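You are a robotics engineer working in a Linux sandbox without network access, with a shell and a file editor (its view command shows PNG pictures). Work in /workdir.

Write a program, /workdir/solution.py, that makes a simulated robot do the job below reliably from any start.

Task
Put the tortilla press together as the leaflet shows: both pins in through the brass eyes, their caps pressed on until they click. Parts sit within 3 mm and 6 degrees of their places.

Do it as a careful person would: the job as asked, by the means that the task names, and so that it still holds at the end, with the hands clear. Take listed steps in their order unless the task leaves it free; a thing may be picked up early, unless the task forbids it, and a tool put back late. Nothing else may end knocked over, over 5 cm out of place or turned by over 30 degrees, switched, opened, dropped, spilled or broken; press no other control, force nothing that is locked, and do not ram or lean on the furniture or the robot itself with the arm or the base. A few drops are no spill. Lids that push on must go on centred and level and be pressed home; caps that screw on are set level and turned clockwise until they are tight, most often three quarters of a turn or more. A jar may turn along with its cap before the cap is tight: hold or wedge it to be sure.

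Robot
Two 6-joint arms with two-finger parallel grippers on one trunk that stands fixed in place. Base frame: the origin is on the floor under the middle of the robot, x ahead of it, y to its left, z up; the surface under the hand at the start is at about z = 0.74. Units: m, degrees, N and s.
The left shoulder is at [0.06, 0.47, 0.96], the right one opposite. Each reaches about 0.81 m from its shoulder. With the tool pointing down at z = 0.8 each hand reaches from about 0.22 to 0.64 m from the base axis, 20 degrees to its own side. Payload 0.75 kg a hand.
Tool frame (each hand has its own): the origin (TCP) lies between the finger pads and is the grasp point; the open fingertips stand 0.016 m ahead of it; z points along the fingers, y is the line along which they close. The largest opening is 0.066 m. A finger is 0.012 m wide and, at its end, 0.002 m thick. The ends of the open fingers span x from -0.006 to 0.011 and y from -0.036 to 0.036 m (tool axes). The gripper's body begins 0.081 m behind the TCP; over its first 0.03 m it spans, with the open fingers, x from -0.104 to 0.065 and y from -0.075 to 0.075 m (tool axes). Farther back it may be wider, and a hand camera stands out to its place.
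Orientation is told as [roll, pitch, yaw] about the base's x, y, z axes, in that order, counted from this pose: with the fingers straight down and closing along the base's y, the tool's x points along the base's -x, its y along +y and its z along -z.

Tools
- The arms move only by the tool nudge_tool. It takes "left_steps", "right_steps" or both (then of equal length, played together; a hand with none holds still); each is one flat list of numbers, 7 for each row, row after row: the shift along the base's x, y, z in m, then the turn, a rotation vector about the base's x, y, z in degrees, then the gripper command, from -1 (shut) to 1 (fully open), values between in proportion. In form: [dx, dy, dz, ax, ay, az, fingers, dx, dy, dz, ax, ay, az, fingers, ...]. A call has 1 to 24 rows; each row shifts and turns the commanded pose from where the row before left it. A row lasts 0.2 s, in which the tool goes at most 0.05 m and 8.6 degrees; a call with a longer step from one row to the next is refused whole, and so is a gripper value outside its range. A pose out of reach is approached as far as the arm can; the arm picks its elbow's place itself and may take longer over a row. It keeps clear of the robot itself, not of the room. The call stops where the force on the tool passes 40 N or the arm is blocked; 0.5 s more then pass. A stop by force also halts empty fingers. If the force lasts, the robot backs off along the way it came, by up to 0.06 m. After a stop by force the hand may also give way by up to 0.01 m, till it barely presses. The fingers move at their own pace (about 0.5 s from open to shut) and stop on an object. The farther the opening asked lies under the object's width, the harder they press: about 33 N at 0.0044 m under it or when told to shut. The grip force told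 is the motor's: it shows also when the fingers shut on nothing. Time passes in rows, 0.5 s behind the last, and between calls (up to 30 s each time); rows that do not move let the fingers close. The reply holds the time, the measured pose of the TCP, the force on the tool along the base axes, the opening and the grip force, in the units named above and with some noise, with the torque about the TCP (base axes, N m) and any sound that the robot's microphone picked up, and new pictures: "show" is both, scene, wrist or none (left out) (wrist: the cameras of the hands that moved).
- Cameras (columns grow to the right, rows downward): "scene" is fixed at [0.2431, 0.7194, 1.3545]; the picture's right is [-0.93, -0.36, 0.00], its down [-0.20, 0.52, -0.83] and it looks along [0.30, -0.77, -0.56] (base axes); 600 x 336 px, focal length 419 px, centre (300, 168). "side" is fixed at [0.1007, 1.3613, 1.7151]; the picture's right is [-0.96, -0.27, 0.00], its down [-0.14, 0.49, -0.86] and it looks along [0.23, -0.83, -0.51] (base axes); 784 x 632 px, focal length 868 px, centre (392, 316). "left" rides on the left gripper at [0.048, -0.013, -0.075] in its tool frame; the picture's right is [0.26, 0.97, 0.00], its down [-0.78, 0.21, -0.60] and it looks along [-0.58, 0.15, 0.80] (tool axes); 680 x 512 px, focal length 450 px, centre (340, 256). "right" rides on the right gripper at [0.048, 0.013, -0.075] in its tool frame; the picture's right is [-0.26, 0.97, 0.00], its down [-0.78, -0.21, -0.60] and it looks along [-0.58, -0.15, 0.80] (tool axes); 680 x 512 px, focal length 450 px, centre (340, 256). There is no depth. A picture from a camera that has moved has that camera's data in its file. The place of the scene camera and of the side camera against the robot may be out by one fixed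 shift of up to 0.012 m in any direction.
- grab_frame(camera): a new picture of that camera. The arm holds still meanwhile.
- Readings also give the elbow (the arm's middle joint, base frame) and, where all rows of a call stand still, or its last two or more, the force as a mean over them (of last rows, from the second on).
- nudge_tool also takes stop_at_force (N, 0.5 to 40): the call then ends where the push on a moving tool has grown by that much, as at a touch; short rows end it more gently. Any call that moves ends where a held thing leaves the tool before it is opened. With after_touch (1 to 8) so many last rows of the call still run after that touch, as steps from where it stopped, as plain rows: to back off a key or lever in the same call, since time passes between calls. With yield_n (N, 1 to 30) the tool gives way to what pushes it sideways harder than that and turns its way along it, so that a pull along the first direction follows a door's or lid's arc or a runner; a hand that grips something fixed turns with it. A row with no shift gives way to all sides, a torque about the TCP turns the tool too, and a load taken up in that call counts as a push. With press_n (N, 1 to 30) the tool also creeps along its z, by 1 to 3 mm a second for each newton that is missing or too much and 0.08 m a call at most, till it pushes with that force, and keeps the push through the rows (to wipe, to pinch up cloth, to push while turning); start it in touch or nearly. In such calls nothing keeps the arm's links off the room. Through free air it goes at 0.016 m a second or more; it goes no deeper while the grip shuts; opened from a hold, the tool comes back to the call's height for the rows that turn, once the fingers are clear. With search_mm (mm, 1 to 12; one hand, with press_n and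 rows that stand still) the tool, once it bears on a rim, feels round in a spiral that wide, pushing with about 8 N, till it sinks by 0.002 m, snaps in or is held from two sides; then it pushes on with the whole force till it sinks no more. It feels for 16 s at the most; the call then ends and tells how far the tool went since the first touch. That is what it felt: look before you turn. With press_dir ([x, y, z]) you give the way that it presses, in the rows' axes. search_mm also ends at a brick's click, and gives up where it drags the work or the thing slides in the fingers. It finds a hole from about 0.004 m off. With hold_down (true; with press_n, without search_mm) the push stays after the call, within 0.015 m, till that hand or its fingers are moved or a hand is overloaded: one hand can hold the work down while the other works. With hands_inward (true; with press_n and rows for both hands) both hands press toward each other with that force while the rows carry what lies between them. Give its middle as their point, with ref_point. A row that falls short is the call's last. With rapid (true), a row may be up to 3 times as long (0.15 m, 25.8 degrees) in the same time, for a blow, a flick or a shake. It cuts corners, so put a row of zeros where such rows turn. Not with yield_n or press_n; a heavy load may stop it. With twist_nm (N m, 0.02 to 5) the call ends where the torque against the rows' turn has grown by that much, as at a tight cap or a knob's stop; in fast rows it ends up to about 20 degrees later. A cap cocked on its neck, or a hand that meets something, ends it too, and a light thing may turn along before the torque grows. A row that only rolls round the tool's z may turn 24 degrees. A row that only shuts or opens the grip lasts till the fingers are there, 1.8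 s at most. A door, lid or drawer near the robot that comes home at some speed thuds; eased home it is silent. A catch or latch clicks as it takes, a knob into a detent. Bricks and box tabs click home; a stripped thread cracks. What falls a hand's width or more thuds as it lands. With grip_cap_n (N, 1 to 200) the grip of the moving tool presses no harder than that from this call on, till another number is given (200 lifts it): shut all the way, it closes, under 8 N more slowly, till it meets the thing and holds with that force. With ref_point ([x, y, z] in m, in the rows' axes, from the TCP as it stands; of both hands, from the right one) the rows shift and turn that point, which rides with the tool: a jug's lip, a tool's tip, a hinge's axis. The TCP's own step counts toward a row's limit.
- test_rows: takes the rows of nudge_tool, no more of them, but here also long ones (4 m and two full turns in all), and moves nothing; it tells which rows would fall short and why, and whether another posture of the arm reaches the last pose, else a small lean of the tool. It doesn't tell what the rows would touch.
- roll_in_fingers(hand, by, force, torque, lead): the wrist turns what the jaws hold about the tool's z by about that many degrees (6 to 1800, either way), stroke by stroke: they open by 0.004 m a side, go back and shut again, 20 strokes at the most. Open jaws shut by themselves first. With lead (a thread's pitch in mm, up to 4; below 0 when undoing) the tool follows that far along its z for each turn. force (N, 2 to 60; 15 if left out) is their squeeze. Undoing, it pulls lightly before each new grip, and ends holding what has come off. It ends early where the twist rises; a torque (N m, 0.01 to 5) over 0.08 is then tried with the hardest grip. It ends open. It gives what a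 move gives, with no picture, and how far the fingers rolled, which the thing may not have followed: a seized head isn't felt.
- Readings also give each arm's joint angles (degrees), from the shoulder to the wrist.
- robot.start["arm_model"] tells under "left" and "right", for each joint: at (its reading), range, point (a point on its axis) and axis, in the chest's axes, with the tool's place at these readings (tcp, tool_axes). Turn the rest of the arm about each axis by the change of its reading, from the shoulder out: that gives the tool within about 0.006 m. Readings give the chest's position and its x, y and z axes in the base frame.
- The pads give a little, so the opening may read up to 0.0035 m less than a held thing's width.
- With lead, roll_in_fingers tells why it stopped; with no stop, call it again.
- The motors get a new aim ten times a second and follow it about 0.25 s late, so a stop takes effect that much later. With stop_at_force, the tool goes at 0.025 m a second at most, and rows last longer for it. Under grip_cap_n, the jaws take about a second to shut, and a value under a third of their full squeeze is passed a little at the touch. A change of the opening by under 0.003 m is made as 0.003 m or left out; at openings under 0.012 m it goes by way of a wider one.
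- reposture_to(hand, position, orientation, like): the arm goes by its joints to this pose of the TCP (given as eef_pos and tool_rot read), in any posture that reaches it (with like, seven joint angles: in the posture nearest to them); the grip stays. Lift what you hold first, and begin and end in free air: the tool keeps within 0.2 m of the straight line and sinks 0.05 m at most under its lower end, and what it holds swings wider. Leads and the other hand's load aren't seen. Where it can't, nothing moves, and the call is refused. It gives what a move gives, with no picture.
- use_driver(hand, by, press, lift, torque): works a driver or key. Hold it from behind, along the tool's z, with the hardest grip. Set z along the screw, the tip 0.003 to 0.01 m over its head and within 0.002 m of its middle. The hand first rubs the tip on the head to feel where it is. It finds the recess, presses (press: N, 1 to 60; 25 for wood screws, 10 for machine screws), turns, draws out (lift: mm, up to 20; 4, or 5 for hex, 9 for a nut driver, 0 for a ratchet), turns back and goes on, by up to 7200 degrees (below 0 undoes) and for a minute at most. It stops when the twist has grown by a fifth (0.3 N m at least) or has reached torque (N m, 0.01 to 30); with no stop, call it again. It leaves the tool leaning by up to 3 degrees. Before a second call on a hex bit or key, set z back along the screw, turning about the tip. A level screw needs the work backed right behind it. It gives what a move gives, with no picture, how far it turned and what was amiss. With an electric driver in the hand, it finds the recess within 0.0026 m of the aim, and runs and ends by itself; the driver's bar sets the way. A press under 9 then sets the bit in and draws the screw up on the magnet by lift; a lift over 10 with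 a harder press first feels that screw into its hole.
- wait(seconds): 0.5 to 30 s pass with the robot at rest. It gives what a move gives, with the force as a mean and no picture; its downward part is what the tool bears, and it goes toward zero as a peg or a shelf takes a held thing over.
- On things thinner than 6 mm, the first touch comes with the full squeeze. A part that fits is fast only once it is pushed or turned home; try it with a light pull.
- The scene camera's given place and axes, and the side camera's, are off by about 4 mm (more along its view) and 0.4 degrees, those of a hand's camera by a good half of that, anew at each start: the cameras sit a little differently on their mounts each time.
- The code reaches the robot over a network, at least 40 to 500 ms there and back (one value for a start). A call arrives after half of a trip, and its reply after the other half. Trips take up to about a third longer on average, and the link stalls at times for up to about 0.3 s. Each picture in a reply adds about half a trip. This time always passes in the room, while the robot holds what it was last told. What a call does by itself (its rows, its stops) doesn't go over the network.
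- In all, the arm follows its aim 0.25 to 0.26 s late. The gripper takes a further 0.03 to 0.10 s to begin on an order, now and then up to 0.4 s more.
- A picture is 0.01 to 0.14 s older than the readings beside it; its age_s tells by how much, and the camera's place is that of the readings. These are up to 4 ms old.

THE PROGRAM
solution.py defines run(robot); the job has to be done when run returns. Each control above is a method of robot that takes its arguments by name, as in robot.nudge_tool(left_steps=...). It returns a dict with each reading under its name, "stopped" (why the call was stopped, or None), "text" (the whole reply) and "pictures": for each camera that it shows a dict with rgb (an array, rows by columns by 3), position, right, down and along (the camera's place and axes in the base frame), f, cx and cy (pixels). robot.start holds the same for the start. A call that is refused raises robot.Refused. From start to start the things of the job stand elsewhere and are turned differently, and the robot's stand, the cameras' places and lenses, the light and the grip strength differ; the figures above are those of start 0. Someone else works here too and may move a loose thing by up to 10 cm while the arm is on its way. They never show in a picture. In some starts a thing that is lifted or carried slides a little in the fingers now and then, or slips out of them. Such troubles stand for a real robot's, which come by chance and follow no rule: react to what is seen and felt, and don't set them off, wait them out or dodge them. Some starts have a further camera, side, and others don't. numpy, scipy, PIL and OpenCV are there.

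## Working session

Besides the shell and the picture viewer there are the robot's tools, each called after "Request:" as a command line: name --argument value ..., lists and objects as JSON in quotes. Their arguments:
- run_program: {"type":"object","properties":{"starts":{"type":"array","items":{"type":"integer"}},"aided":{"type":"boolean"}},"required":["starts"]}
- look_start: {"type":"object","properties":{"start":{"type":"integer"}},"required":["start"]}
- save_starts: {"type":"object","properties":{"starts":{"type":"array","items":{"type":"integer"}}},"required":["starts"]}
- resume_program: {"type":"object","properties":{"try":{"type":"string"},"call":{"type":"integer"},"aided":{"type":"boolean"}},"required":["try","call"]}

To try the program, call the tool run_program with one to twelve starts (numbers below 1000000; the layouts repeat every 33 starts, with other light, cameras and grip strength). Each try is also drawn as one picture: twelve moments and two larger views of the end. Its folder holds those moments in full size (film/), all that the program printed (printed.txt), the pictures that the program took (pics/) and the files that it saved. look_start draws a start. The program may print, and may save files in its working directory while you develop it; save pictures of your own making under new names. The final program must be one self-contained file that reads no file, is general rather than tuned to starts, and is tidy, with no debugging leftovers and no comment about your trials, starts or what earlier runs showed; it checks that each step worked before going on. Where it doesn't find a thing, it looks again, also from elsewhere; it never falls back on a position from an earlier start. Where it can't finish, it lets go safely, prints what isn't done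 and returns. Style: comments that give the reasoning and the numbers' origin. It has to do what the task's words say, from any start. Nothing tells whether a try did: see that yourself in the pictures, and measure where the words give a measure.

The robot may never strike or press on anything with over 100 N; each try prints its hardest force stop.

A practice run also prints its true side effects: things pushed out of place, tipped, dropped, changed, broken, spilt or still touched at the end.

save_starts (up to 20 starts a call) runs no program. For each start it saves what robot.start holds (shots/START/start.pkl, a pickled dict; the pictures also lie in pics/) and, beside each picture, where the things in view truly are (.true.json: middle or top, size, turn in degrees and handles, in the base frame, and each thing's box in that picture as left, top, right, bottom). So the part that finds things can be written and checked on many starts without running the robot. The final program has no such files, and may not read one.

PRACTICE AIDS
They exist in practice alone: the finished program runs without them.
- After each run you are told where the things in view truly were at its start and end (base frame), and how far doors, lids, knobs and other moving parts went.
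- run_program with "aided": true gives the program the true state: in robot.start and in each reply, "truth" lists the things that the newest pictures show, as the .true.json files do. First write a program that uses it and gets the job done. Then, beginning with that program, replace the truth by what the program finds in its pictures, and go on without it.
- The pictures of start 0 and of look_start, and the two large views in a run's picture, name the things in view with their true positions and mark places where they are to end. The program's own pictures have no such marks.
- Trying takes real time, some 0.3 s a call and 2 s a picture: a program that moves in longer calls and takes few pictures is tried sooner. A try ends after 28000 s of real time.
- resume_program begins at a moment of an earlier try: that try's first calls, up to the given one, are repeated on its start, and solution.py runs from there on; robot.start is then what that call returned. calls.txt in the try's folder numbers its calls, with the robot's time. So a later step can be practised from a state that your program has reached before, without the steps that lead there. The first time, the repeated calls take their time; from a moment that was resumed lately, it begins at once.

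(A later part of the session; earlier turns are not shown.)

Request:
run_program --starts '[0,1,3,5,7,8,9,10,12,14,21,28]'

```text
start 0: the program ran to its end; ended at 861 s after 394 calls; force stops 0; side effects: none; picture: runs/016_start0/film.png
truly, at the start (base frame, m): press base middle [0.437, -0.046, 0.805], turned -107.0 degrees; top plate middle [0.548, 0.234, 0.772], turned 179.0 degrees; brass wear block middle [0.597, -0.262, 0.766], turned -54.0 degrees; walnut lever middle [0.467, -0.208, 0.765], turned -88.0 degrees; red-headed pivot pin middle [0.492, -0.32, 0.762], turned 174.0 degrees; red-headed pivot pin middle [0.417, -0.322, 0.762], turned 174.0 degrees; red pin cap middle [0.331, 0.208, 0.762], turned 176.0 degrees; red pin cap middle [0.333, 0.118, 0.762], turned 176.0 degrees; grey prep board middle [0.459, -0.058, 0.752], turned -88.0 degrees
truly, at the end (base frame, m): press base middle [0.424, -0.014, 0.805], turned -91.0 degrees; top plate middle [0.439, -0.016, 0.797], turned -91.0 degrees; brass wear block middle [0.475, -0.016, 0.819], turned -91.0 degrees; walnut lever middle [0.438, -0.129, 0.764], turned -166.0 degrees; red-headed pivot pin middle [0.527, -0.02, 0.804], turned 179.0 degrees; red-headed pivot pin middle [0.418, -0.321, 0.762], turned 173.0 degrees; red pin cap middle [0.331, 0.209, 0.762], turned 176.0 degrees; red pin cap middle [0.528, 0.025, 0.804], turned 179.0 degrees; red tape gun middle [0.524, 0.469, 0.769], turned 10.0 degrees; brown carton back bottom flap middle [0.361, 0.675, 0.751], turned to 0.0 degrees (shut 90.0, open 0.0); brown carton back wall middle [0.45, 0.675, 0.751], turned to 178.0 degrees (shut 90.0, open 0.0)
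truly, parts that move: brown carton back bottom flap turns from 90 (shut) to 0 (open) degrees: 0 at the start, 0 to 0 on the way, 0 at the end; brown carton back wall turns from 90 (shut) to 0 (open) degrees: 178 at the start, 178 to 178 on the way, 178 at the end; brown carton back top flap turns from 90 (shut) to 0 (open) degrees: 0 at the start, 0 to 0 on the way, 0 at the end
Trouble: stopped in row 9 (left hand): the held thing left the tool; the commanded pose is now the measured one.
Trouble: stopped in row 13 (right hand): the held thing left the tool; the commanded pose is now the measured one.
Trouble: no hand can bring the lever to its place.
Trouble: no hand can bring the lever to its place.
Trouble: no hand can bring the lever to its place.
Not done: lever, lever pin, lever cap.

start 1: the program ran to its end; ended at 170 s after 90 calls; force stops 0; side effects: none; picture: runs/016_start1/film.png
truly, at the start (base frame, m): press base middle [0.523, 0.011, 0.805], turned -91.0 degrees; top plate middle [0.551, 0.272, 0.772], turned 91.0 degrees; brass wear block middle [0.614, -0.315, 0.766], turned 175.0 degrees; walnut lever middle [0.441, -0.119, 0.765], turned -97.0 degrees; red-headed pivot pin middle [0.518, -0.252, 0.762], turned 171.0 degrees; red-headed pivot pin middle [0.443, -0.25, 0.762], turned 171.0 degrees; red pin cap middle [0.384, 0.284, 0.762], turned 173.0 degrees; red pin cap middle [0.382, 0.194, 0.762], turned 173.0 degrees; grey prep board middle [0.498, 0.012, 0.752], turned -91.0 degrees
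truly, at the end (base frame, m): press base middle [0.403, 0.018, 0.804], turned -91.0 degrees; top plate middle [0.454, 0.24, 0.783], turned -2.0 degrees; brass wear block middle [0.614, -0.315, 0.766], turned 175.0 degrees; walnut lever middle [0.44, -0.119, 0.765], turned -97.0 degrees; red-headed pivot pin middle [0.518, -0.251, 0.762], turned 174.0 degrees; red-headed pivot pin middle [0.443, -0.25, 0.762], turned 174.0 degrees; red pin cap middle [0.383, 0.284, 0.762], turned 173.0 degrees; red pin cap middle [0.382, 0.194, 0.762], turned -85.0 degrees
Trouble: the left arm cannot go straight on.
Trouble: the left arm cannot go straight on.
Trouble: the left arm cannot go straight on.
Trouble: the left arm cannot go straight on.
Could not clear the hands: the left arm cannot go straight on.
Could not clear the hands: stopped in row 22 (left hand): the held thing left the tool; the commanded pose is now the measured one.
Not done: top plate, hinge pin, hinge cap, wear block, lever, lever pin, lever cap.

start 3: the program ran to its end; ended at 1101 s after 577 calls; force stops 0; side effects: none; picture: runs/016_start3/film.png
truly, at the start (base frame, m): press base middle [0.498, -0.014, 0.805], turned 29.0 degrees; top plate middle [0.521, 0.238, 0.772], turned -91.0 degrees; brass wear block middle [0.542, -0.213, 0.766], turned -123.0 degrees; walnut lever middle [0.326, -0.232, 0.765], turned 179.0 degrees; red-headed pivot pin middle [0.492, -0.249, 0.762], turned 171.0 degrees; red-headed pivot pin middle [0.417, -0.248, 0.762], turned 171.0 degrees; red pin cap middle [0.357, 0.286, 0.762], turned 174.0 degrees; red pin cap middle [0.355, 0.196, 0.762], turned 174.0 degrees; grey prep board middle [0.472, 0.014, 0.752], turned -91.0 degrees
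truly, at the end (base frame, m): press base middle [0.418, 0.004, 0.805], turned -82.0 degrees; top plate middle [0.433, 0.007, 0.797], turned -82.0 degrees; brass wear block middle [0.468, 0.012, 0.819], turned -82.0 degrees; walnut lever middle [0.437, 0.005, 0.846], turned -83.0 degrees; red-headed pivot pin middle [0.521, 0.015, 0.804], turned -172.0 degrees; red-headed pivot pin middle [0.32, -0.014, 0.845], turned -170.0 degrees; red pin cap middle [0.313, 0.03, 0.846], turned 8.0 degrees; red pin cap middle [0.514, 0.06, 0.804], turned -172.0 degrees; red tape gun middle [0.524, 0.519, 0.769], turned 10.0 degrees; brown carton back bottom flap middle [0.361, 0.725, 0.751], turned to 0.0 degrees (shut 90.0, open 0.0)
truly, parts that move: brown carton back bottom flap turns from 90 (shut) to 0 (open) degrees: 0 at the start, 0 to 0 on the way, 0 at the end; brown carton right bottom flap turns from 90 (shut) to 0 (open) degrees: -0 at the start, -0 to -0 on the way, -0 at the end; brown carton back wall turns from 90 (shut) to 0 (open) degrees: 178 at the start, 178 to 178 on the way, 178 at the end; brown carton back top flap turns from 90 (shut) to 0 (open) degrees: 0 at the start, 0 to 0 on the way, 0 at the end
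Trouble: the plate lies badly in the fingers.
The press is assembled.

start 5: the program ran to its end; ended at 1000 s after 533 calls; force stops 0; side effects: none; picture: runs/016_start5/film.png
truly, at the start (base frame, m): press base middle [0.48, 0.115, 0.805], turned -90.0 degrees; top plate middle [0.469, 0.396, 0.772], turned -176.0 degrees; brass wear block middle [0.619, -0.177, 0.766], turned -50.0 degrees; walnut lever middle [0.419, -0.049, 0.765], turned -80.0 degrees; red-headed pivot pin middle [0.48, -0.148, 0.762], turned 172.0 degrees; red-headed pivot pin middle [0.405, -0.148, 0.762], turned 172.0 degrees; red pin cap middle [0.335, 0.385, 0.762], turned 175.0 degrees; red pin cap middle [0.335, 0.295, 0.762], turned 175.0 degrees; grey prep board middle [0.455, 0.115, 0.752], turned -90.0 degrees
truly, at the end (base frame, m): press base middle [0.426, 0.033, 0.805], turned -89.0 degrees; top plate middle [0.441, 0.032, 0.797], turned -88.0 degrees; brass wear block middle [0.476, 0.033, 0.819], turned -88.0 degrees; walnut lever middle [0.444, 0.034, 0.846], turned -88.0 degrees; red-headed pivot pin middle [0.529, 0.032, 0.804], turned -179.0 degrees; red-headed pivot pin middle [0.326, 0.026, 0.845], turned -1.0 degrees; red pin cap middle [0.324, 0.072, 0.846], turned 1.0 degrees; red pin cap middle [0.528, 0.077, 0.804], turned -179.0 degrees; red tape gun middle [0.524, 0.619, 0.769], turned 10.0 degrees
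truly, parts that move: brown carton right wall turns from 90 (shut) to 0 (open) degrees: 2 at the start, 2 to 2 on the way, 2 at the end; brown carton right top flap turns from 90 (shut) to 0 (open) degrees: -0 at the start, -0 to -0 on the way, -0 at the end; brown carton right bottom flap turns from 90 (shut) to 0 (open) degrees: -0 at the start, -0 to -0 on the way, -0 at the end; brown carton back wall turns from 90 (shut) to 0 (open) degrees: 178 at the start, 178 to 178 on the way, 178 at the end; brown carton back top flap turns from 90 (shut) to 0 (open) degrees: 0 at the start, 0 to 0 on the way, 0 at the end; brown carton back bottom flap turns from 90 (shut) to 0 (open) degrees: 0 at the start, 0 to 0 on the way, 0 at the end
Trouble: stopped in row 9 (left hand): the held thing left the tool; the commanded pose is now the measured one.
Trouble: the plate has moved.
The press is assembled.

start 7: the program ran to its end; ended at 848 s after 469 calls; force stops 0; side effects: none; picture: runs/016_start7/film.png
truly, at the start (base frame, m): press base middle [0.443, 0.063, 0.805], turned -91.0 degrees; top plate middle [0.448, 0.344, 0.772], turned 72.0 degrees; brass wear block middle [0.529, -0.241, 0.766], turned 104.0 degrees; walnut lever middle [0.304, -0.247, 0.765], turned 9.0 degrees; red-headed pivot pin middle [0.44, -0.2, 0.762], turned 171.0 degrees; red-headed pivot pin middle [0.365, -0.199, 0.762], turned 171.0 degrees; red pin cap middle [0.301, 0.335, 0.762], turned 174.0 degrees; red pin cap middle [0.3, 0.245, 0.762], turned 174.0 degrees; grey prep board middle [0.418, 0.063, 0.752], turned -91.0 degrees
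truly, at the end (base frame, m): press base middle [0.429, 0.017, 0.805], turned -83.0 degrees; top plate middle [0.444, 0.019, 0.797], turned -83.0 degrees; brass wear block middle [0.479, 0.023, 0.819], turned 97.0 degrees; walnut lever middle [0.447, 0.02, 0.846], turned -83.0 degrees; red-headed pivot pin middle [0.531, 0.026, 0.804], turned -173.0 degrees; red-headed pivot pin middle [0.33, 0.002, 0.845], turned -172.0 degrees; red pin cap middle [0.324, 0.047, 0.845], turned 6.0 degrees; red pin cap middle [0.526, 0.071, 0.804], turned -173.0 degrees; red tape gun middle [0.474, 0.569, 0.769], turned 10.0 degrees
truly, parts that move: brown carton right bottom flap turns from 90 (shut) to 0 (open) degrees: -0 at the start, -0 to -0 on the way, -0 at the end; brown carton back wall turns from 90 (shut) to 0 (open) degrees: 178 at the start, 178 to 178 on the way, 178 at the end; brown carton back bottom flap turns from 90 (shut) to 0 (open) degrees: 0 at the start, 0 to 0 on the way, 0 at the end; brown carton back top flap turns from 90 (shut) to 0 (open) degrees: 0 at the start, 0 to 0 on the way, 0 at the end
The press is assembled.

start 8: the program ran to its end; ended at 610 s after 306 calls; force stops 0; side effects: none; picture: runs/016_start8/film.png
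truly, at the start (base frame, m): press base middle [0.477, 0.036, 0.805], turned -87.0 degrees; top plate middle [0.547, 0.236, 0.772], turned 93.0 degrees; brass wear block middle [0.684, -0.271, 0.754], turned 35.0 degrees; walnut lever middle [0.508, -0.133, 0.765], turned -90.0 degrees; red-headed pivot pin middle [0.529, -0.246, 0.762], turned 172.0 degrees; red-headed pivot pin middle [0.454, -0.246, 0.762], turned 172.0 degrees; red pin cap middle [0.383, 0.286, 0.762], turned 175.0 degrees; red pin cap middle [0.383, 0.196, 0.762], turned 175.0 degrees; grey prep board middle [0.504, 0.017, 0.752], turned -90.0 degrees
truly, at the end (base frame, m): press base middle [0.415, 0.002, 0.804], turned -90.0 degrees; top plate middle [0.431, 0.001, 0.796], turned -90.0 degrees; brass wear block middle [0.684, -0.271, 0.754], turned 35.0 degrees; walnut lever middle [0.507, -0.133, 0.765], turned -90.0 degrees; red-headed pivot pin middle [0.637, -0.244, 0.76], turned 60.0 degrees; red-headed pivot pin middle [0.573, -0.22, 0.76], turned 61.0 degrees; red pin cap middle [0.383, 0.286, 0.762], turned 175.0 degrees; red pin cap middle [0.383, 0.196, 0.762], turned 175.0 degrees; red tape gun middle [0.574, 0.519, 0.769], turned 10.0 degrees
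Trouble: the press has moved.
Trouble: the press has moved.
Trouble: the press has moved.
Trouble: the press has moved.
Not done: hinge pin, hinge cap, wear block, lever, lever pin, lever cap.

start 9: the program ran to its end; ended at 1087 s after 542 calls; force stops 0; side effects: none; picture: runs/016_start9/film.png
truly, at the start (base frame, m): press base middle [0.575, 0.036, 0.805], turned -74.0 degrees; top plate middle [0.595, 0.307, 0.772], turned 4.0 degrees; brass wear block middle [0.629, -0.279, 0.766], turned -164.0 degrees; walnut lever middle [0.397, 0.01, 0.765], turned -177.0 degrees; red-headed pivot pin middle [0.58, -0.248, 0.762], turned 172.0 degrees; red-headed pivot pin middle [0.505, -0.248, 0.762], turned 172.0 degrees; red pin cap middle [0.435, 0.285, 0.762], turned 175.0 degrees; red pin cap middle [0.435, 0.195, 0.762], turned 175.0 degrees; grey prep board middle [0.555, 0.015, 0.752], turned -90.0 degrees
truly, at the end (base frame, m): press base middle [0.456, 0.007, 0.804], turned -91.0 degrees; top plate middle [0.47, 0.006, 0.795], turned -90.0 degrees; brass wear block middle [0.505, 0.006, 0.818], turned -90.0 degrees; walnut lever middle [0.474, 0.007, 0.844], turned -91.0 degrees; red-headed pivot pin middle [0.558, 0.002, 0.805], turned 180.0 degrees; red-headed pivot pin middle [0.355, 0.003, 0.842], turned -180.0 degrees; red pin cap middle [0.355, 0.049, 0.842], turned -2.0 degrees; red pin cap middle [0.559, 0.047, 0.805], turned 180.0 degrees
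truly, parts that move: brown carton right bottom flap turns from 90 (shut) to 0 (open) degrees: -0 at the start, -0 to -0 on the way, -0 at the end; brown carton back bottom flap turns from 90 (shut) to 0 (open) degrees: 0 at the start, 0 to 0 on the way, 0 at the end; brown carton back wall turns from 90 (shut) to 0 (open) degrees: 178 at the start, 178 to 178 on the way, 178 at the end
The press is assembled.

start 10: the program ran to its end; ended at 1227 s after 603 calls; force stops 0; side effects: none; picture: runs/016_start10/film.png
truly, at the start (base frame, m): press base middle [0.48, -0.085, 0.805], turned -90.0 degrees; top plate middle [0.523, 0.148, 0.772], turned -108.0 degrees; brass wear block middle [0.582, -0.418, 0.766], turned 31.0 degrees; walnut lever middle [0.4, -0.253, 0.765], turned -82.0 degrees; red-headed pivot pin middle [0.48, -0.348, 0.762], turned 172.0 degrees; red-headed pivot pin middle [0.405, -0.348, 0.762], turned 172.0 degrees; red pin cap middle [0.335, 0.185, 0.762], turned 175.0 degrees; red pin cap middle [0.335, 0.095, 0.762], turned 175.0 degrees; grey prep board middle [0.455, -0.085, 0.752], turned -90.0 degrees
truly, at the end (base frame, m): press base middle [0.425, 0.001, 0.805], turned -93.0 degrees; top plate middle [0.439, 0.001, 0.797], turned -93.0 degrees; brass wear block middle [0.475, -0.001, 0.819], turned 87.0 degrees; walnut lever middle [0.444, 0.001, 0.846], turned -93.0 degrees; red-headed pivot pin middle [0.527, -0.008, 0.804], turned -14.0 degrees; red-headed pivot pin middle [0.325, 0.002, 0.845], turned -180.0 degrees; red pin cap middle [0.529, 0.037, 0.805], turned 178.0 degrees; red pin cap middle [0.327, 0.047, 0.846], turned -4.0 degrees; red tape gun middle [0.524, 0.419,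 0.769], turned 10.0 degrees
truly, parts that move: brown carton back wall turns from 90 (shut) to 0 (open) degrees: 178 at the start, 178 to 178 on the way, 178 at the end; brown carton right bottom flap turns from 90 (shut) to 0 (open) degrees: -0 at the start, -0 to -0 on the way, -0 at the end; brown carton back bottom flap turns from 90 (shut) to 0 (open) degrees: 0 at the start, 0 to 0 on the way, 0 at the end; brown carton back top flap turns from 90 (shut) to 0 (open) degrees: 0 at the start, 0 to 0 on the way, 0 at the end; brown carton right wall turns from 90 (shut) to 0 (open) degrees: 2 at the start, 2 to 2 on the way, 2 at the end
The press is assembled.

start 12: the program ran to its end; ended at 901 s after 495 calls; force stops 0; side effects: none; picture: runs/016_start12/film.png
truly, at the start (base frame, m): press base middle [0.549, 0.063, 0.805], turned -90.0 degrees; top plate middle [0.562, 0.345, 0.772], turned 169.0 degrees; brass wear block middle [0.671, -0.228, 0.766], turned 77.0 degrees; walnut lever middle [0.38, -0.145, 0.765], turned 175.0 degrees; red-headed pivot pin middle [0.548, -0.2, 0.762], turned 172.0 degrees; red-headed pivot pin middle [0.473, -0.2, 0.762], turned 172.0 degrees; red pin cap middle [0.405, 0.333, 0.762], turned 174.0 degrees; red pin cap middle [0.405, 0.243, 0.762], turned 174.0 degrees; grey prep board middle [0.524, 0.063, 0.752], turned -90.0 degrees
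truly, at the end (base frame, m): press base middle [0.427, 0.011, 0.804], turned -89.0 degrees; top plate middle [0.442, 0.01, 0.795], turned -89.0 degrees; brass wear block middle [0.477, 0.011, 0.818], turned 91.0 degrees; walnut lever middle [0.445, 0.013, 0.844], turned -89.0 degrees; red-headed pivot pin middle [0.53, 0.008, 0.805], turned -179.0 degrees; red-headed pivot pin middle [0.327, 0.007, 0.842], turned -179.0 degrees; red pin cap middle [0.326, 0.052, 0.842], turned -178.0 degrees; red pin cap middle [0.53, 0.054, 0.805], turned -180.0 degrees
truly, parts that move: brown carton right bottom flap turns from 90 (shut) to 0 (open) degrees: -0 at the start, -0 to -0 on the way, -0 at the end; brown carton back bottom flap turns from 90 (shut) to 0 (open) degrees: 0 at the start, 0 to 0 on the way, 0 at the end; brown carton back wall turns from 90 (shut) to 0 (open) degrees: 178 at the start, 178 to 178 on the way, 178 at the end; brown carton back top flap turns from 90 (shut) to 0 (open) degrees: 0 at the start, 0 to 0 on the way, 0 at the end
The press is assembled.

start 14: the program ran to its end; ended at 1364 s after 683 calls; force stops 0; side effects: none; picture: runs/016_start14/film.png
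truly, at the start (base frame, m): press base middle [0.498, 0.035, 0.805], turned 90.0 degrees; top plate middle [0.518, 0.324, 0.772], turned -110.0 degrees; brass wear block middle [0.611, -0.275, 0.766], turned 11.0 degrees; walnut lever middle [0.479, -0.098, 0.765], turned -88.0 degrees; red-headed pivot pin middle [0.503, -0.21, 0.762], turned 174.0 degrees; red-headed pivot pin middle [0.428, -0.212, 0.762], turned 174.0 degrees; red pin cap middle [0.342, 0.318, 0.762], turned 176.0 degrees; red pin cap middle [0.345, 0.228, 0.762], turned 176.0 degrees; grey prep board middle [0.471, 0.052, 0.752], turned -88.0 degrees
truly, at the end (base frame, m): press base middle [0.429, 0.004, 0.805], turned 93.0 degrees; top plate middle [0.414, 0.004, 0.797], turned 93.0 degrees; brass wear block middle [0.38, 0.002, 0.819], turned -86.0 degrees; walnut lever middle [0.411, 0.002, 0.846], turned 93.0 degrees; red-headed pivot pin middle [0.529, 0.013, 0.845], turned -178.0 degrees; red-headed pivot pin middle [0.326, 0.001, 0.804], turned 127.0 degrees; red pin cap middle [0.531, -0.032, 0.846], turned -177.0 degrees; red pin cap middle [0.329, -0.044, 0.805], turned 140.0 degrees; red tape gun middle [0.524, 0.569, 0.769], turned 10.0 degrees
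truly, parts that move: brown carton right wall turns from 90 (shut) to 0 (open) degrees: 2 at the start, 2 to 2 on the way, 2 at the end; brown carton back bottom flap turns from 90 (shut) to 0 (open) degrees: 0 at the start, 0 to 0 on the way, 0 at the end; brown carton back wall turns from 90 (shut) to 0 (open) degrees: 178 at the start, 178 to 178 on the way, 178 at the end; brown carton right bottom flap turns from 90 (shut) to 0 (open) degrees: -0 at the start, -0 to -0 on the way, -0 at the end
Trouble: stopped in row 9 (right hand): the held thing left the tool; the commanded pose is now the measured one.
Trouble: no hand can bring the lever to its place.
Trouble: no hand can get at the plate.
The press is assembled.

start 21: the program ran to its end; ended at 1094 s after 576 calls; force stops 0; side effects: none; picture: runs/016_start21/film.png
truly, at the start (base frame, m): press base middle [0.493, -0.087, 0.805], turned -94.0 degrees; top plate middle [0.525, 0.161, 0.772], turned -11.0 degrees; brass wear block middle [0.638, -0.385, 0.752], turned 30.0 degrees; walnut lever middle [0.319, -0.386, 0.765], turned -175.0 degrees; red-headed pivot pin middle [0.472, -0.349, 0.762], turned 171.0 degrees; red-headed pivot pin middle [0.397, -0.349, 0.762], turned 171.0 degrees; red pin cap middle [0.332, 0.185, 0.762], turned 174.0 degrees; red pin cap middle [0.331, 0.095, 0.762], turned 174.0 degrees; grey prep board middle [0.45, -0.086, 0.752], turned -91.0 degrees
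truly, at the end (base frame, m): press base middle [0.429, -0.007, 0.805], turned -87.0 degrees; top plate middle [0.444, -0.006, 0.797], turned -87.0 degrees; brass wear block middle [0.479, -0.005, 0.819], turned -87.0 degrees; walnut lever middle [0.447, -0.005, 0.846], turned -87.0 degrees; red-headed pivot pin middle [0.532, -0.005, 0.804], turned -176.0 degrees; red-headed pivot pin middle [0.329, -0.015, 0.845], turned -176.0 degrees; red pin cap middle [0.327, 0.03, 0.845], turned 3.0 degrees; red pin cap middle [0.53, 0.04, 0.804], turned -177.0 degrees; brown carton back bottom flap middle [0.361, 0.625, 0.751], turned to 0.0 degrees (shut 90.0, open 0.0); brown carton right wall middle [0.45, 0.59, 0.744], turned to 2.0 degrees (shut 90.0, open 0.0); red tape gun middle [0.524, 0.419, 0.769], turned 10.0 degrees; brown carton back wall middle [0.45, 0.625, 0.751], turned to 178.0 degrees (shut 90.0, open 0.0)
truly, parts that move: brown carton back bottom flap turns from 90 (shut) to 0 (open) degrees: 0 at the start, 0 to 0 on the way, 0 at the end; brown carton right wall turns from 90 (shut) to 0 (open) degrees: 2 at the start, 2 to 2 on the way, 2 at the end; brown carton back wall turns from 90 (shut) to 0 (open) degrees: 178 at the start, 178 to 178 on the way, 178 at the end; brown carton right top flap turns from 90 (shut) to 0 (open) degrees: -0 at the start, -0 to -0 on the way, -0 at the end; brown carton back top flap turns from 90 (shut) to 0 (open) degrees: 0 at the start, 0 to 0 on the way, 0 at the end; brown carton right bottom flap turns from 90 (shut) to 0 (open) degrees: -0 at the start, -0 to -0 on the way, -0 at the end
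The press is assembled.

start 28: the program ran to its end; ended at 788 s after 462 calls; force stops 0; side effects: none; picture: runs/016_start28/film.png
truly, at the start (base frame, m): press base middle [0.427, 0.008, 0.805], turned -90.0 degrees; top plate middle [0.447, 0.233, 0.772], turned -90.0 degrees; brass wear block middle [0.484, -0.288, 0.766], turned -42.0 degrees; walnut lever middle [0.405, -0.142, 0.765], turned -90.0 degrees; red-headed pivot pin middle [0.427, -0.255, 0.762], turned 172.0 degrees; red-headed pivot pin middle [0.352, -0.255, 0.762], turned 172.0 degrees; red pin cap middle [0.282, 0.277, 0.762], turned 175.0 degrees; red pin cap middle [0.282, 0.187, 0.762], turned 175.0 degrees; grey prep board middle [0.402, 0.008, 0.752], turned -90.0 degrees; press leaflet middle [0.692, 0.014, 0.873], turned -87.0 degrees
truly, at the end (base frame, m): press base middle [0.428, 0.01, 0.805], turned -90.0 degrees; top plate middle [0.443, 0.009, 0.797], turned -90.0 degrees; brass wear block middle [0.479, 0.01, 0.819], turned -90.0 degrees; walnut lever middle [0.447, 0.011, 0.846], turned -90.0 degrees; red pin cap middle [0.328, 0.051, 0.845], turned 0.0 degrees; red pin cap middle [0.531, 0.052, 0.804], turned -180.0 degrees; red tape gun middle [0.474, 0.519, 0.769], turned 10.0 degrees
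truly, parts that move: brown carton back bottom flap turns from 90 (shut) to 0 (open) degrees: 0 at the start, 0 to 0 on the way, 0 at the end; brown carton back wall turns from 90 (shut) to 0 (open) degrees: 178 at the start, 178 to 178 on the way, 178 at the end; brown carton right bottom flap turns from 90 (shut) to 0 (open) degrees: -0 at the start, -0 to -0 on the way, -0 at the end
Trouble: the plate has moved.
The press is assembled.
```

```bash
cd /workdir && ls && ls src dev && wc -l src/* solution.py
```

```text
dev
mont.py
pics
runs
shots
solution.py
src
start0
tmp
trace.txt
dev:
build.py
cal2.py
cal3.py
cal4.py
cal_arm.py
cal_base.py
cal_parts.py
colplot.py
colstat.py
crop.py
crops.py
crops2.py
dbgfind.py
ed.py
geo0.py
grip_view.py
k0.py
lib.py
mo
models_p.py
plot.py
qstat.py
t_find.py
t_plan.py
t_small.py
t_stock.py
top.py
tr
trace.py
why
x_1.py
x_servo.py
x_stiff.py
x_survey.py
z.py

src:
10_geom.py
20_models.py
30_vision.py
40_world.py
50_arm.py
60_plan.py
65_grasp.py
70_rig.py
80_job.py
85_job.py
   239 src/10_geom.py
    87 src/20_models.py
   330 src/30_vision.py
   428 src/40_world.py
   112 src/50_arm.py
   105 src/60_plan.py
   301 src/65_grasp.py
   142 src/70_rig.py
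   202 src/80_job.py
   252 src/85_job.py
  2279 solution.py
  4477 total
```

```bash
cd /workdir && cat src/10_geom.py src/20_models.py
```

```text
"""Puts the tortilla press together in the leaflet's order: top plate, hinge pin, its cap, wear
block, lever, lever pin, its cap.

The arms' readings are degrees off, and the fits have about a millimetre of play. So the edges of
small models of the parts are fitted to the pictures, and one Kalman filter learns from these fits
both where the parts are and how each arm errs. Every placing is aimed with the held part and its
seat in the same picture, and is looked at again afterwards.

Lengths are in mm and angles in degrees; only the calls to the robot use metres. A pose is a 4 x 4
matrix. A twist is a shift followed by a rotation vector.
"""
import collections
import copy
import functools
import itertools

import cv2
import numpy as np
from scipy.spatial.transform import Rotation

# ---------------------------------------------------------------------------------- geometry

RAD = np.pi / 180
X, Y, Z = np.eye(3)


def unit(v):
    v = np.asarray(v, float)
    return v / np.maximum(np.linalg.norm(v, axis=-1, keepdims=True), 1e-12)


def length(v):
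    return np.linalg.norm(v, axis=-1)


def wrap(angle):
    return (angle + 180) % 360 - 180


def angle_between(a, b):
    return np.arccos(np.clip((unit(a) * unit(b)).sum(-1), -1, 1)) / RAD


def grid(*axes):
    """Every combination of the given values, one to a row."""
    return np.stack(np.meshgrid(*axes, indexing="ij"), -1).reshape(-1, len(axes))


def spiral(axis, step, count):
    """Evenly spread offsets across one of the main axes, from the middle outward."""
    turns = np.arange(count)[:, None]
    return step * np.sqrt(turns) * (np.cos(2.4 * turns) * np.roll(axis, 1) + np.sin(2.4 * turns) * np.roll(axis, 2))


def pose(rotation, position=(0, 0, 0)):
    """Like the next five functions, this works on stacks as well."""
    rotation, position = np.asarray(rotation), np.asarray(position)
    T = np.zeros(np.broadcast_shapes(rotation.shape[:-2], position.shape[:-1]) + (4, 4))
    T[..., :3, :3], T[..., :3, 3], T[..., 3, 3] = rotation, position, 1
    return T


def shift(x=0.0, y=0.0, z=0.0):
    return pose(np.eye(3), np.stack(np.broadcast_arrays(x, y, z), -1))


def turn(axis, angle):
    """The pose that turns about the axis 'x', 'y' or 'z'."""
    i, j = {"x": (1, 2), "y": (2, 0), "z": (0, 1)}[axis]
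    angle = np.asarray(angle) * RAD
    T = np.zeros(angle.shape + (4, 4)) + np.eye(4)
    T[..., i, i] = T[..., j, j] = np.cos(angle)
    T[..., j, i], T[..., i, j] = np.sin(angle), -np.sin(angle)
    return T


def inverse(T):
    back = T[..., :3, :3].swapaxes(-1, -2)
    return pose(back, -(back @ T[..., :3, 3:])[..., 0])


def apply(T, points):
    points = np.asarray(points, float)
    return points @ T[..., :3, :3].swapaxes(-1, -2) + (T[..., None, :3, 3] if points.ndim > 1 else T[..., :3, 3])


def yaw_of(T):
    return np.arctan2(T[..., 1, 0], T[..., 0, 0]) / RAD


def twist_pose(twist, about=(0, 0, 0)):
    """The pose that turns by the twist about the given point and then shifts."""
    twist = np.asarray(twist, float)
    R = cv2.Rodrigues(twist[3:] * RAD)[0]
    return pose(R, twist[:3] + about - R @ about)


def twist_of(T):
    return np.r_[T[:3, 3], Rotation.from_matrix(T[:3, :3]).as_rotvec() / RAD]


def difference(A, B):
    """The shift and the turn, in the outer axes, that take pose B to pose A."""
    return np.r_[A[:3, 3] - B[:3, 3], twist_of(A @ inverse(B))[3:]]


def between(A, B, share):
    return twist_pose(difference(B, A) * share, A[:3, 3]) @ A


def aligned(T, own, wanted, about=(0, 0, 0)):
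    """T after the least turn about its point `about` that lays its direction `own` along `wanted`."""
    now = T[:3, :3] @ own
    return twist_pose(np.r_[0, 0, 0, unit(np.cross(now, wanted)) * angle_between(now, wanted)], apply(T, about)) @ T


def adjoint(T):
    """Takes a twist told in the frame T to the same motion told in the outer frame."""
    x, y, z = T[:3, 3] * RAD
    A = np.zeros((6, 6))
    A[:3, :3] = A[3:, 3:] = T[:3, :3]
    A[:3, 3:] = np.array([[0, -z, y], [z, 0, -x], [-y, x, 0]]) @ T[:3, :3]
    return A


WOOD, WALNUT, RED, BRASS, STEEL, GREY, PAPER, HOLE, ROBOT, UNKNOWN = range(10)


class Solid:
    """A convex body of one colour between two parallel rings of corners; a mark is only painted on.

    Each row of `edges` holds a piece's two ends, the normals of the two faces that meet there, the
    radius it is rounded with, whether it only stands for a smooth surface, and the colour.
    """

    def __init__(self, colour, a, b, bevel=0.0, mark=False):
        self.a, self.b = a, b = np.array(a, float), np.array(b, float)
        self.colour, self.bevel, self.mark = colour, bevel, mark
        self.centre = (a + b).mean(0) / 2
        self.radius = length(np.vstack([a, b]) - self.centre).max()
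        sides = unit(np.cross(np.roll(a, -1, 0) - a, b - a))
        sides *= np.sign(((a - self.centre) * sides).sum(1))[:, None]
        axis = unit(np.cross(a[1] - a[0], a[2] - a[0]))
        axis *= np.sign(axis @ (b[0] - a[0]))
        self.normals = np.vstack([sides, -axis, axis])
        self.offsets = np.r_[(sides * a).sum(1), -axis @ a[0], axis @ b[0]]

    def edges(self):
        a, b, sides, axis = self.a, self.b, self.normals[:-2], self.normals[-1]
        rows = []
        for i in range(len(a)):
            lines = [(b[i - 1], b[i], axis if self.mark else sides[i - 1], axis, False)]
            if not self.mark:
                lines += [(a[i - 1], a[i], sides[i - 1], -axis, False),
                          (a[i], b[i], sides[i], sides[i - 1], len(a) > 8)]
            for p, q, n1, n2, smooth in lines:
                ends = np.linspace(p, q, int(length(q - p) / max(10, self.radius / 12)) + 2)
                rows += [[*u, *v, *n1, *n2, self.bevel, smooth, self.colour] for u, v in zip(ends, ends[1:])]
        return np.array(rows)

    def skin(self):
        """Points over the surface, nearer together than the thinnest part is wide."""
        def spaced(p, q):
            return np.linspace(p, q, int(length(q - p).max() / 16) + 2)
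        if len(self.a) > 4:
            ends = [ring[::len(ring) // 8] for ring in (self.a, self.b)]
            return spaced(*ends).reshape(-1, 3)
        rails = spaced(self.a, self.b).swapaxes(0, 1)
        cloud = spaced(spaced(rails[0], rails[1]), spaced(rails[3], rails[2]))
        outer = np.ones(cloud.shape[:3], bool)
        outer[1:-1, 1:-1, 1:-1] = False
        return cloud[outer]


def box(colour, xs, ys, zs, bevel=0.0, top=None):
    """A box from its three spans; `top` gives other x and y spans for its second end."""
    def ring(x, y, z):
        return [(x[0], y[0], z), (x[1], y[0], z), (x[1], y[1], z), (x[0], y[1], z)]
    return Solid(colour, ring(xs, ys, zs[0]), ring(*(top or (xs, ys)), zs[1]), bevel)


def rod(colour, axis, span, radius, at=(0, 0), sides=24, end_radius=None, mark=False):
    """A cylinder or cone along an axis. With eight sides the radius is that of the flats."""
    angles = (np.arange(sides) + 0.5) * 2 * np.pi / sides
    outward = np.c_[np.cos(angles), np.sin(angles)] / np.cos(np.pi / sides) ** (1 if sides == 8 else 0.6)
    rings = [np.insert(at + r * outward, "xyz".index(axis), end, 1)
             for r, end in zip((radius, end_radius or radius), span)]
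    return Solid(colour, *rings, mark=mark)


def hole(axis, level, facing, radius, at=(0, 0)):
    """The mouth of a hole, as a dark disc on a face."""
    return rod(HOLE, axis, (level, level + 0.02 * facing), radius, at, mark=True)


def skin_of(solids):
    return np.vstack([solid.skin for solid in solids if not solid.mark])


def gap(points, bodies, limit=40.0):
    """The least distance, up to the limit, from each set of points to bodies given as (solids, pose)."""
    flat = points.reshape(-1, 3).astype(np.float32)
    squares = (flat * flat).sum(1)
    least = np.full(len(flat), limit, np.float32)
    for solids, T in bodies:
        for solid in solids:
            if not solid.mark:
                centre = apply(T, solid.centre).astype(np.float32)
                near = np.nonzero(squares - flat @ (2 * centre) < (solid.radius + limit) ** 2 - centre @ centre)[0]
                normals = (solid.normals @ T[:3, :3].T).astype(np.float32)
                beyond = normals @ flat[near].T - (solid.offsets + normals @ T[:3, 3]).astype(np.float32)[:, None]
                least[near] = np.minimum(least[near], beyond.max(0))
    return least.reshape(points.shape[:-1]).min(-1, initial=limit)


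def cast(bodies, rays):
    """Distance, colour and normal of what each ray from the origin meets first."""
    distance = np.full(len(rays), np.inf)
    colour = np.full(len(rays), UNKNOWN)
    normal = np.zeros((len(rays), 3))
    for solids, T in bodies:
        eye, local = inverse(T)[:3, 3], rays @ T[:3, :3]
        for solid in solids:
            to = solid.centre - eye
            near = np.nonzero(to @ to - np.maximum(local @ to, 0) ** 2 < solid.radius ** 2)[0]
            if not len(near):
                continue
            slope = solid.normals @ local[near].T + 1e-12
            crossing = (solid.offsets - solid.normals @ eye)[:, None] / slope
            entries = np.where(slope < 0, crossing, -np.inf)
            entry = entries.max(0)
            hit = (entry > 0) & (entry < np.where(slope > 0, crossing, np.inf).min(0)) & (entry < distance[near])
            distance[near[hit]], colour[near[hit]] = entry[hit], solid.colour
            normal[near[hit]] = solid.normals[entries[:, hit].argmax(0)] @ T[:3, :3].T
    return distance, colour, normal


# ------------------------------------------------------------------------------------ models
# The sizes are the kit's and the robot's own, measured on close pictures.

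TABLE, BOARD = 740.0, 752.0
HINGE = shift(0, 104, 52)             # the two bores in the base's frame; the brass eyes are at +x
FULCRUM = shift(0, -100, 93.2)
PLATE_SEAT = HINGE @ shift(z=-28)
SOCKET = shift(0, -53.5, 40)          # the peg hole in the top plate's frame
CHEEK = 31.0                          # a fork's outer faces, from its middle
TIP = -84.0                           # a pin's tip, from the middle of its head


def fork(bore, half, wall, wall_top):
    y, z = at = bore[1:3, 3]
    return [box(WALNUT, (13, CHEEK), (y - half, y + half), (24, z + half), 1),
            box(WALNUT, (-CHEEK, -13), (y - half, y + half), (24, z + half), 1),
            box(WALNUT, (-CHEEK, CHEEK), wall, (24, wall_top), 1),
            rod(BRASS, "x", (CHEEK, CHEEK + 0.3), 11.6, at, mark=True), hole("x", CHEEK + 0.3, 1, 4.8, at),
            hole("x", 13, -1, 4.6, at), hole("x", -13, 1, 4.6, at), hole("x", -CHEEK, -1, 4.6, at)]


MODELS = {
    # The board carries a ring for the block and a rest for each pin.
    "board": [box(GREY, (-340, 340), (-165, 165), (0, 12), 2), rod(GREY, "z", (12, 24), 12, (230, 115)),
              box(GREY, (233, 241), (18, 42), (12, 18)), box(GREY, (233, 241), (-57, -33), (12, 18))],
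    "leaflet": [box(PAPER, (-211, 211), (-95.5, -94), (0, 268), top=((-211, 211), (51.5, 53)))],
    "base": [box(WOOD, (-90, 90), (-125, 125), (2, 24), 2), *fork(HINGE, 12, (116.3, 124.5), 60),
             *fork(FULCRUM, 13, (-122, -113.5), 101.4), box(WALNUT, (-13, 13), (-113, -87), (24, 80.2), 1)],
    # The top plate's origin lies under its bore, the lever's in its bore.
    "plate": [box(WOOD, (-85, 85), (-188, -19), (0, 16), 2), box(WALNUT, (-12, 12), (-178, 0), (16, 40), 1.2),
              rod(WALNUT, "x", (-12, 12), 11.8, (0, 28)), hole("x", 12, 1, 4.5, (0, 28)),
              hole("x", -12, -1, 4.5, (0, 28)), hole("z", 40, 1, 5.2, SOCKET[:2, 3])],
    "lever": [box(WALNUT, (-12, 12), (7.5, 250), (-13, 13), 3.2), rod(WALNUT, "x", (-12, 12), 12.9),
              hole("x", 12, 1, 4.7), hole("x", -12, -1, 4.7)],
    "block": [box(BRASS, (-12, 12), (-20, 20), (0, 16), 1.6), rod(BRASS, "z", (-11.5, 0), 4.8)],
    "pin": [rod(RED, "x", (-10, 8), 10, sides=8), rod(RED, "x", (8, 10), 10, sides=8, end_radius=8.3),
            rod(STEEL, "x", (-10, TIP + 2.5), 4), rod(STEEL, "x", (TIP + 2.5, TIP), 4, end_radius=2.5)],
    "cap": [rod(RED, "x", (-8, 10), 10, sides=8), rod(RED, "x", (-8, -10), 10, sides=8, end_radius=8),
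            hole("x", 10, 1, 4.2)],
}

# The ways a thing can lie on a level surface, the commonest first.
RESTS = {
    "board": [shift()], "leaflet": [shift()], "base": [shift()], "plate": [shift()],
    "lever": [shift(z=13)],
    "block": [shift(z=12), shift(z=12) @ turn("y", 90), shift(z=20) @ turn("x", 90),
              shift(z=12.4) @ turn("x", 38), shift(z=16) @ turn("x", 180)],
    "pin": [shift(z=10), shift(z=10.9) @ turn("y", -4.8)],
    "cap": [shift(z=10), shift(z=10) @ turn("y", 90), shift(z=10) @ turn("y", -90)],
}

# Turned end for end, or rolled on its side, a thing may have nearly the same outline; only its holes
# tell. The turns are so numbered that doing two of them gives their numbers' exclusive or.
LOOKALIKES = {"cap": turn("z", [0, 180]),
              "lever": shift(y=[0, 237.1, 0, 237.1]) @ turn("z", [0, 180, 0, 180]) @ turn("y", [0, 0, 90, 90])}

# Where a thing is gripped: the point, the line along which the fingers close, the width there, and
# how far the gripped faces reach below the point. Long things are taken at their centre of mass.
GRIPS = {
    "base": [(shift(x, y, z), width, 12) for x in (-21, 21) for y, z, width in ((-104.5, 85, 35), (108.2, 52, 32.5))],
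    "plate": [(shift(0, -99, 28) @ turn("z", 90), 24, 12)],
    "lever": [(shift(y=y) @ turn("z", 90), 24, 13) for y in (118, 88, 148)],
    "block": [(shift(z=8) @ turn("z", 90), 24, 8), (shift(z=8), 40, 8),
              *((shift(0, y, 8) @ turn("x", 90), 16, 8) for y in (-13.5, 13.5))],
    "pin": [(turn("x", roll) @ turn("z", 180), 20, 10) for roll in range(0, 180, 45)],
    "cap": [(turn("x", roll), 20, 10) for roll in range(0, 180, 45)],
}

OPEN = 66.0
PINCH = np.array([4.5, 0, 10])        # the middle of what the fingertips hold, in the tool's frame

# The hand behind the fingers, with 5 mm to spare.
PALM = [box(ROBOT, (-27, 27), (-80, 80), (-107, -76)), rod(ROBOT, "z", (-220, -107), 38, sides=8),
        box(ROBOT, (-109, -50), (-27, 27), (-145, -83)), box(ROBOT, (-50, -22), (-23, 23), (-140, -105)),
        box(ROBOT, (27, 70), (-31, 31), (-107, -67))]


@functools.lru_cache(maxsize=None)
def fingers(width):
    """Two tapering fingers, which pinch at their tips, and the knuckles behind them."""
    def span(side, inner, outer):
        return side * (width / 2 + inner), side * (width / 2 + outer)
    return ([box(ROBOT, (-0.45, 9.5), span(side, 0.1, 2), (16.1, -45), top=((-22, 22), span(side, 6, 28.1)))
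             for side in (-1, 1)] +
            [box(ROBOT, (-23, 27), span(side, 5, 30), (-81, -45)) for side in (-1, 1)])
```

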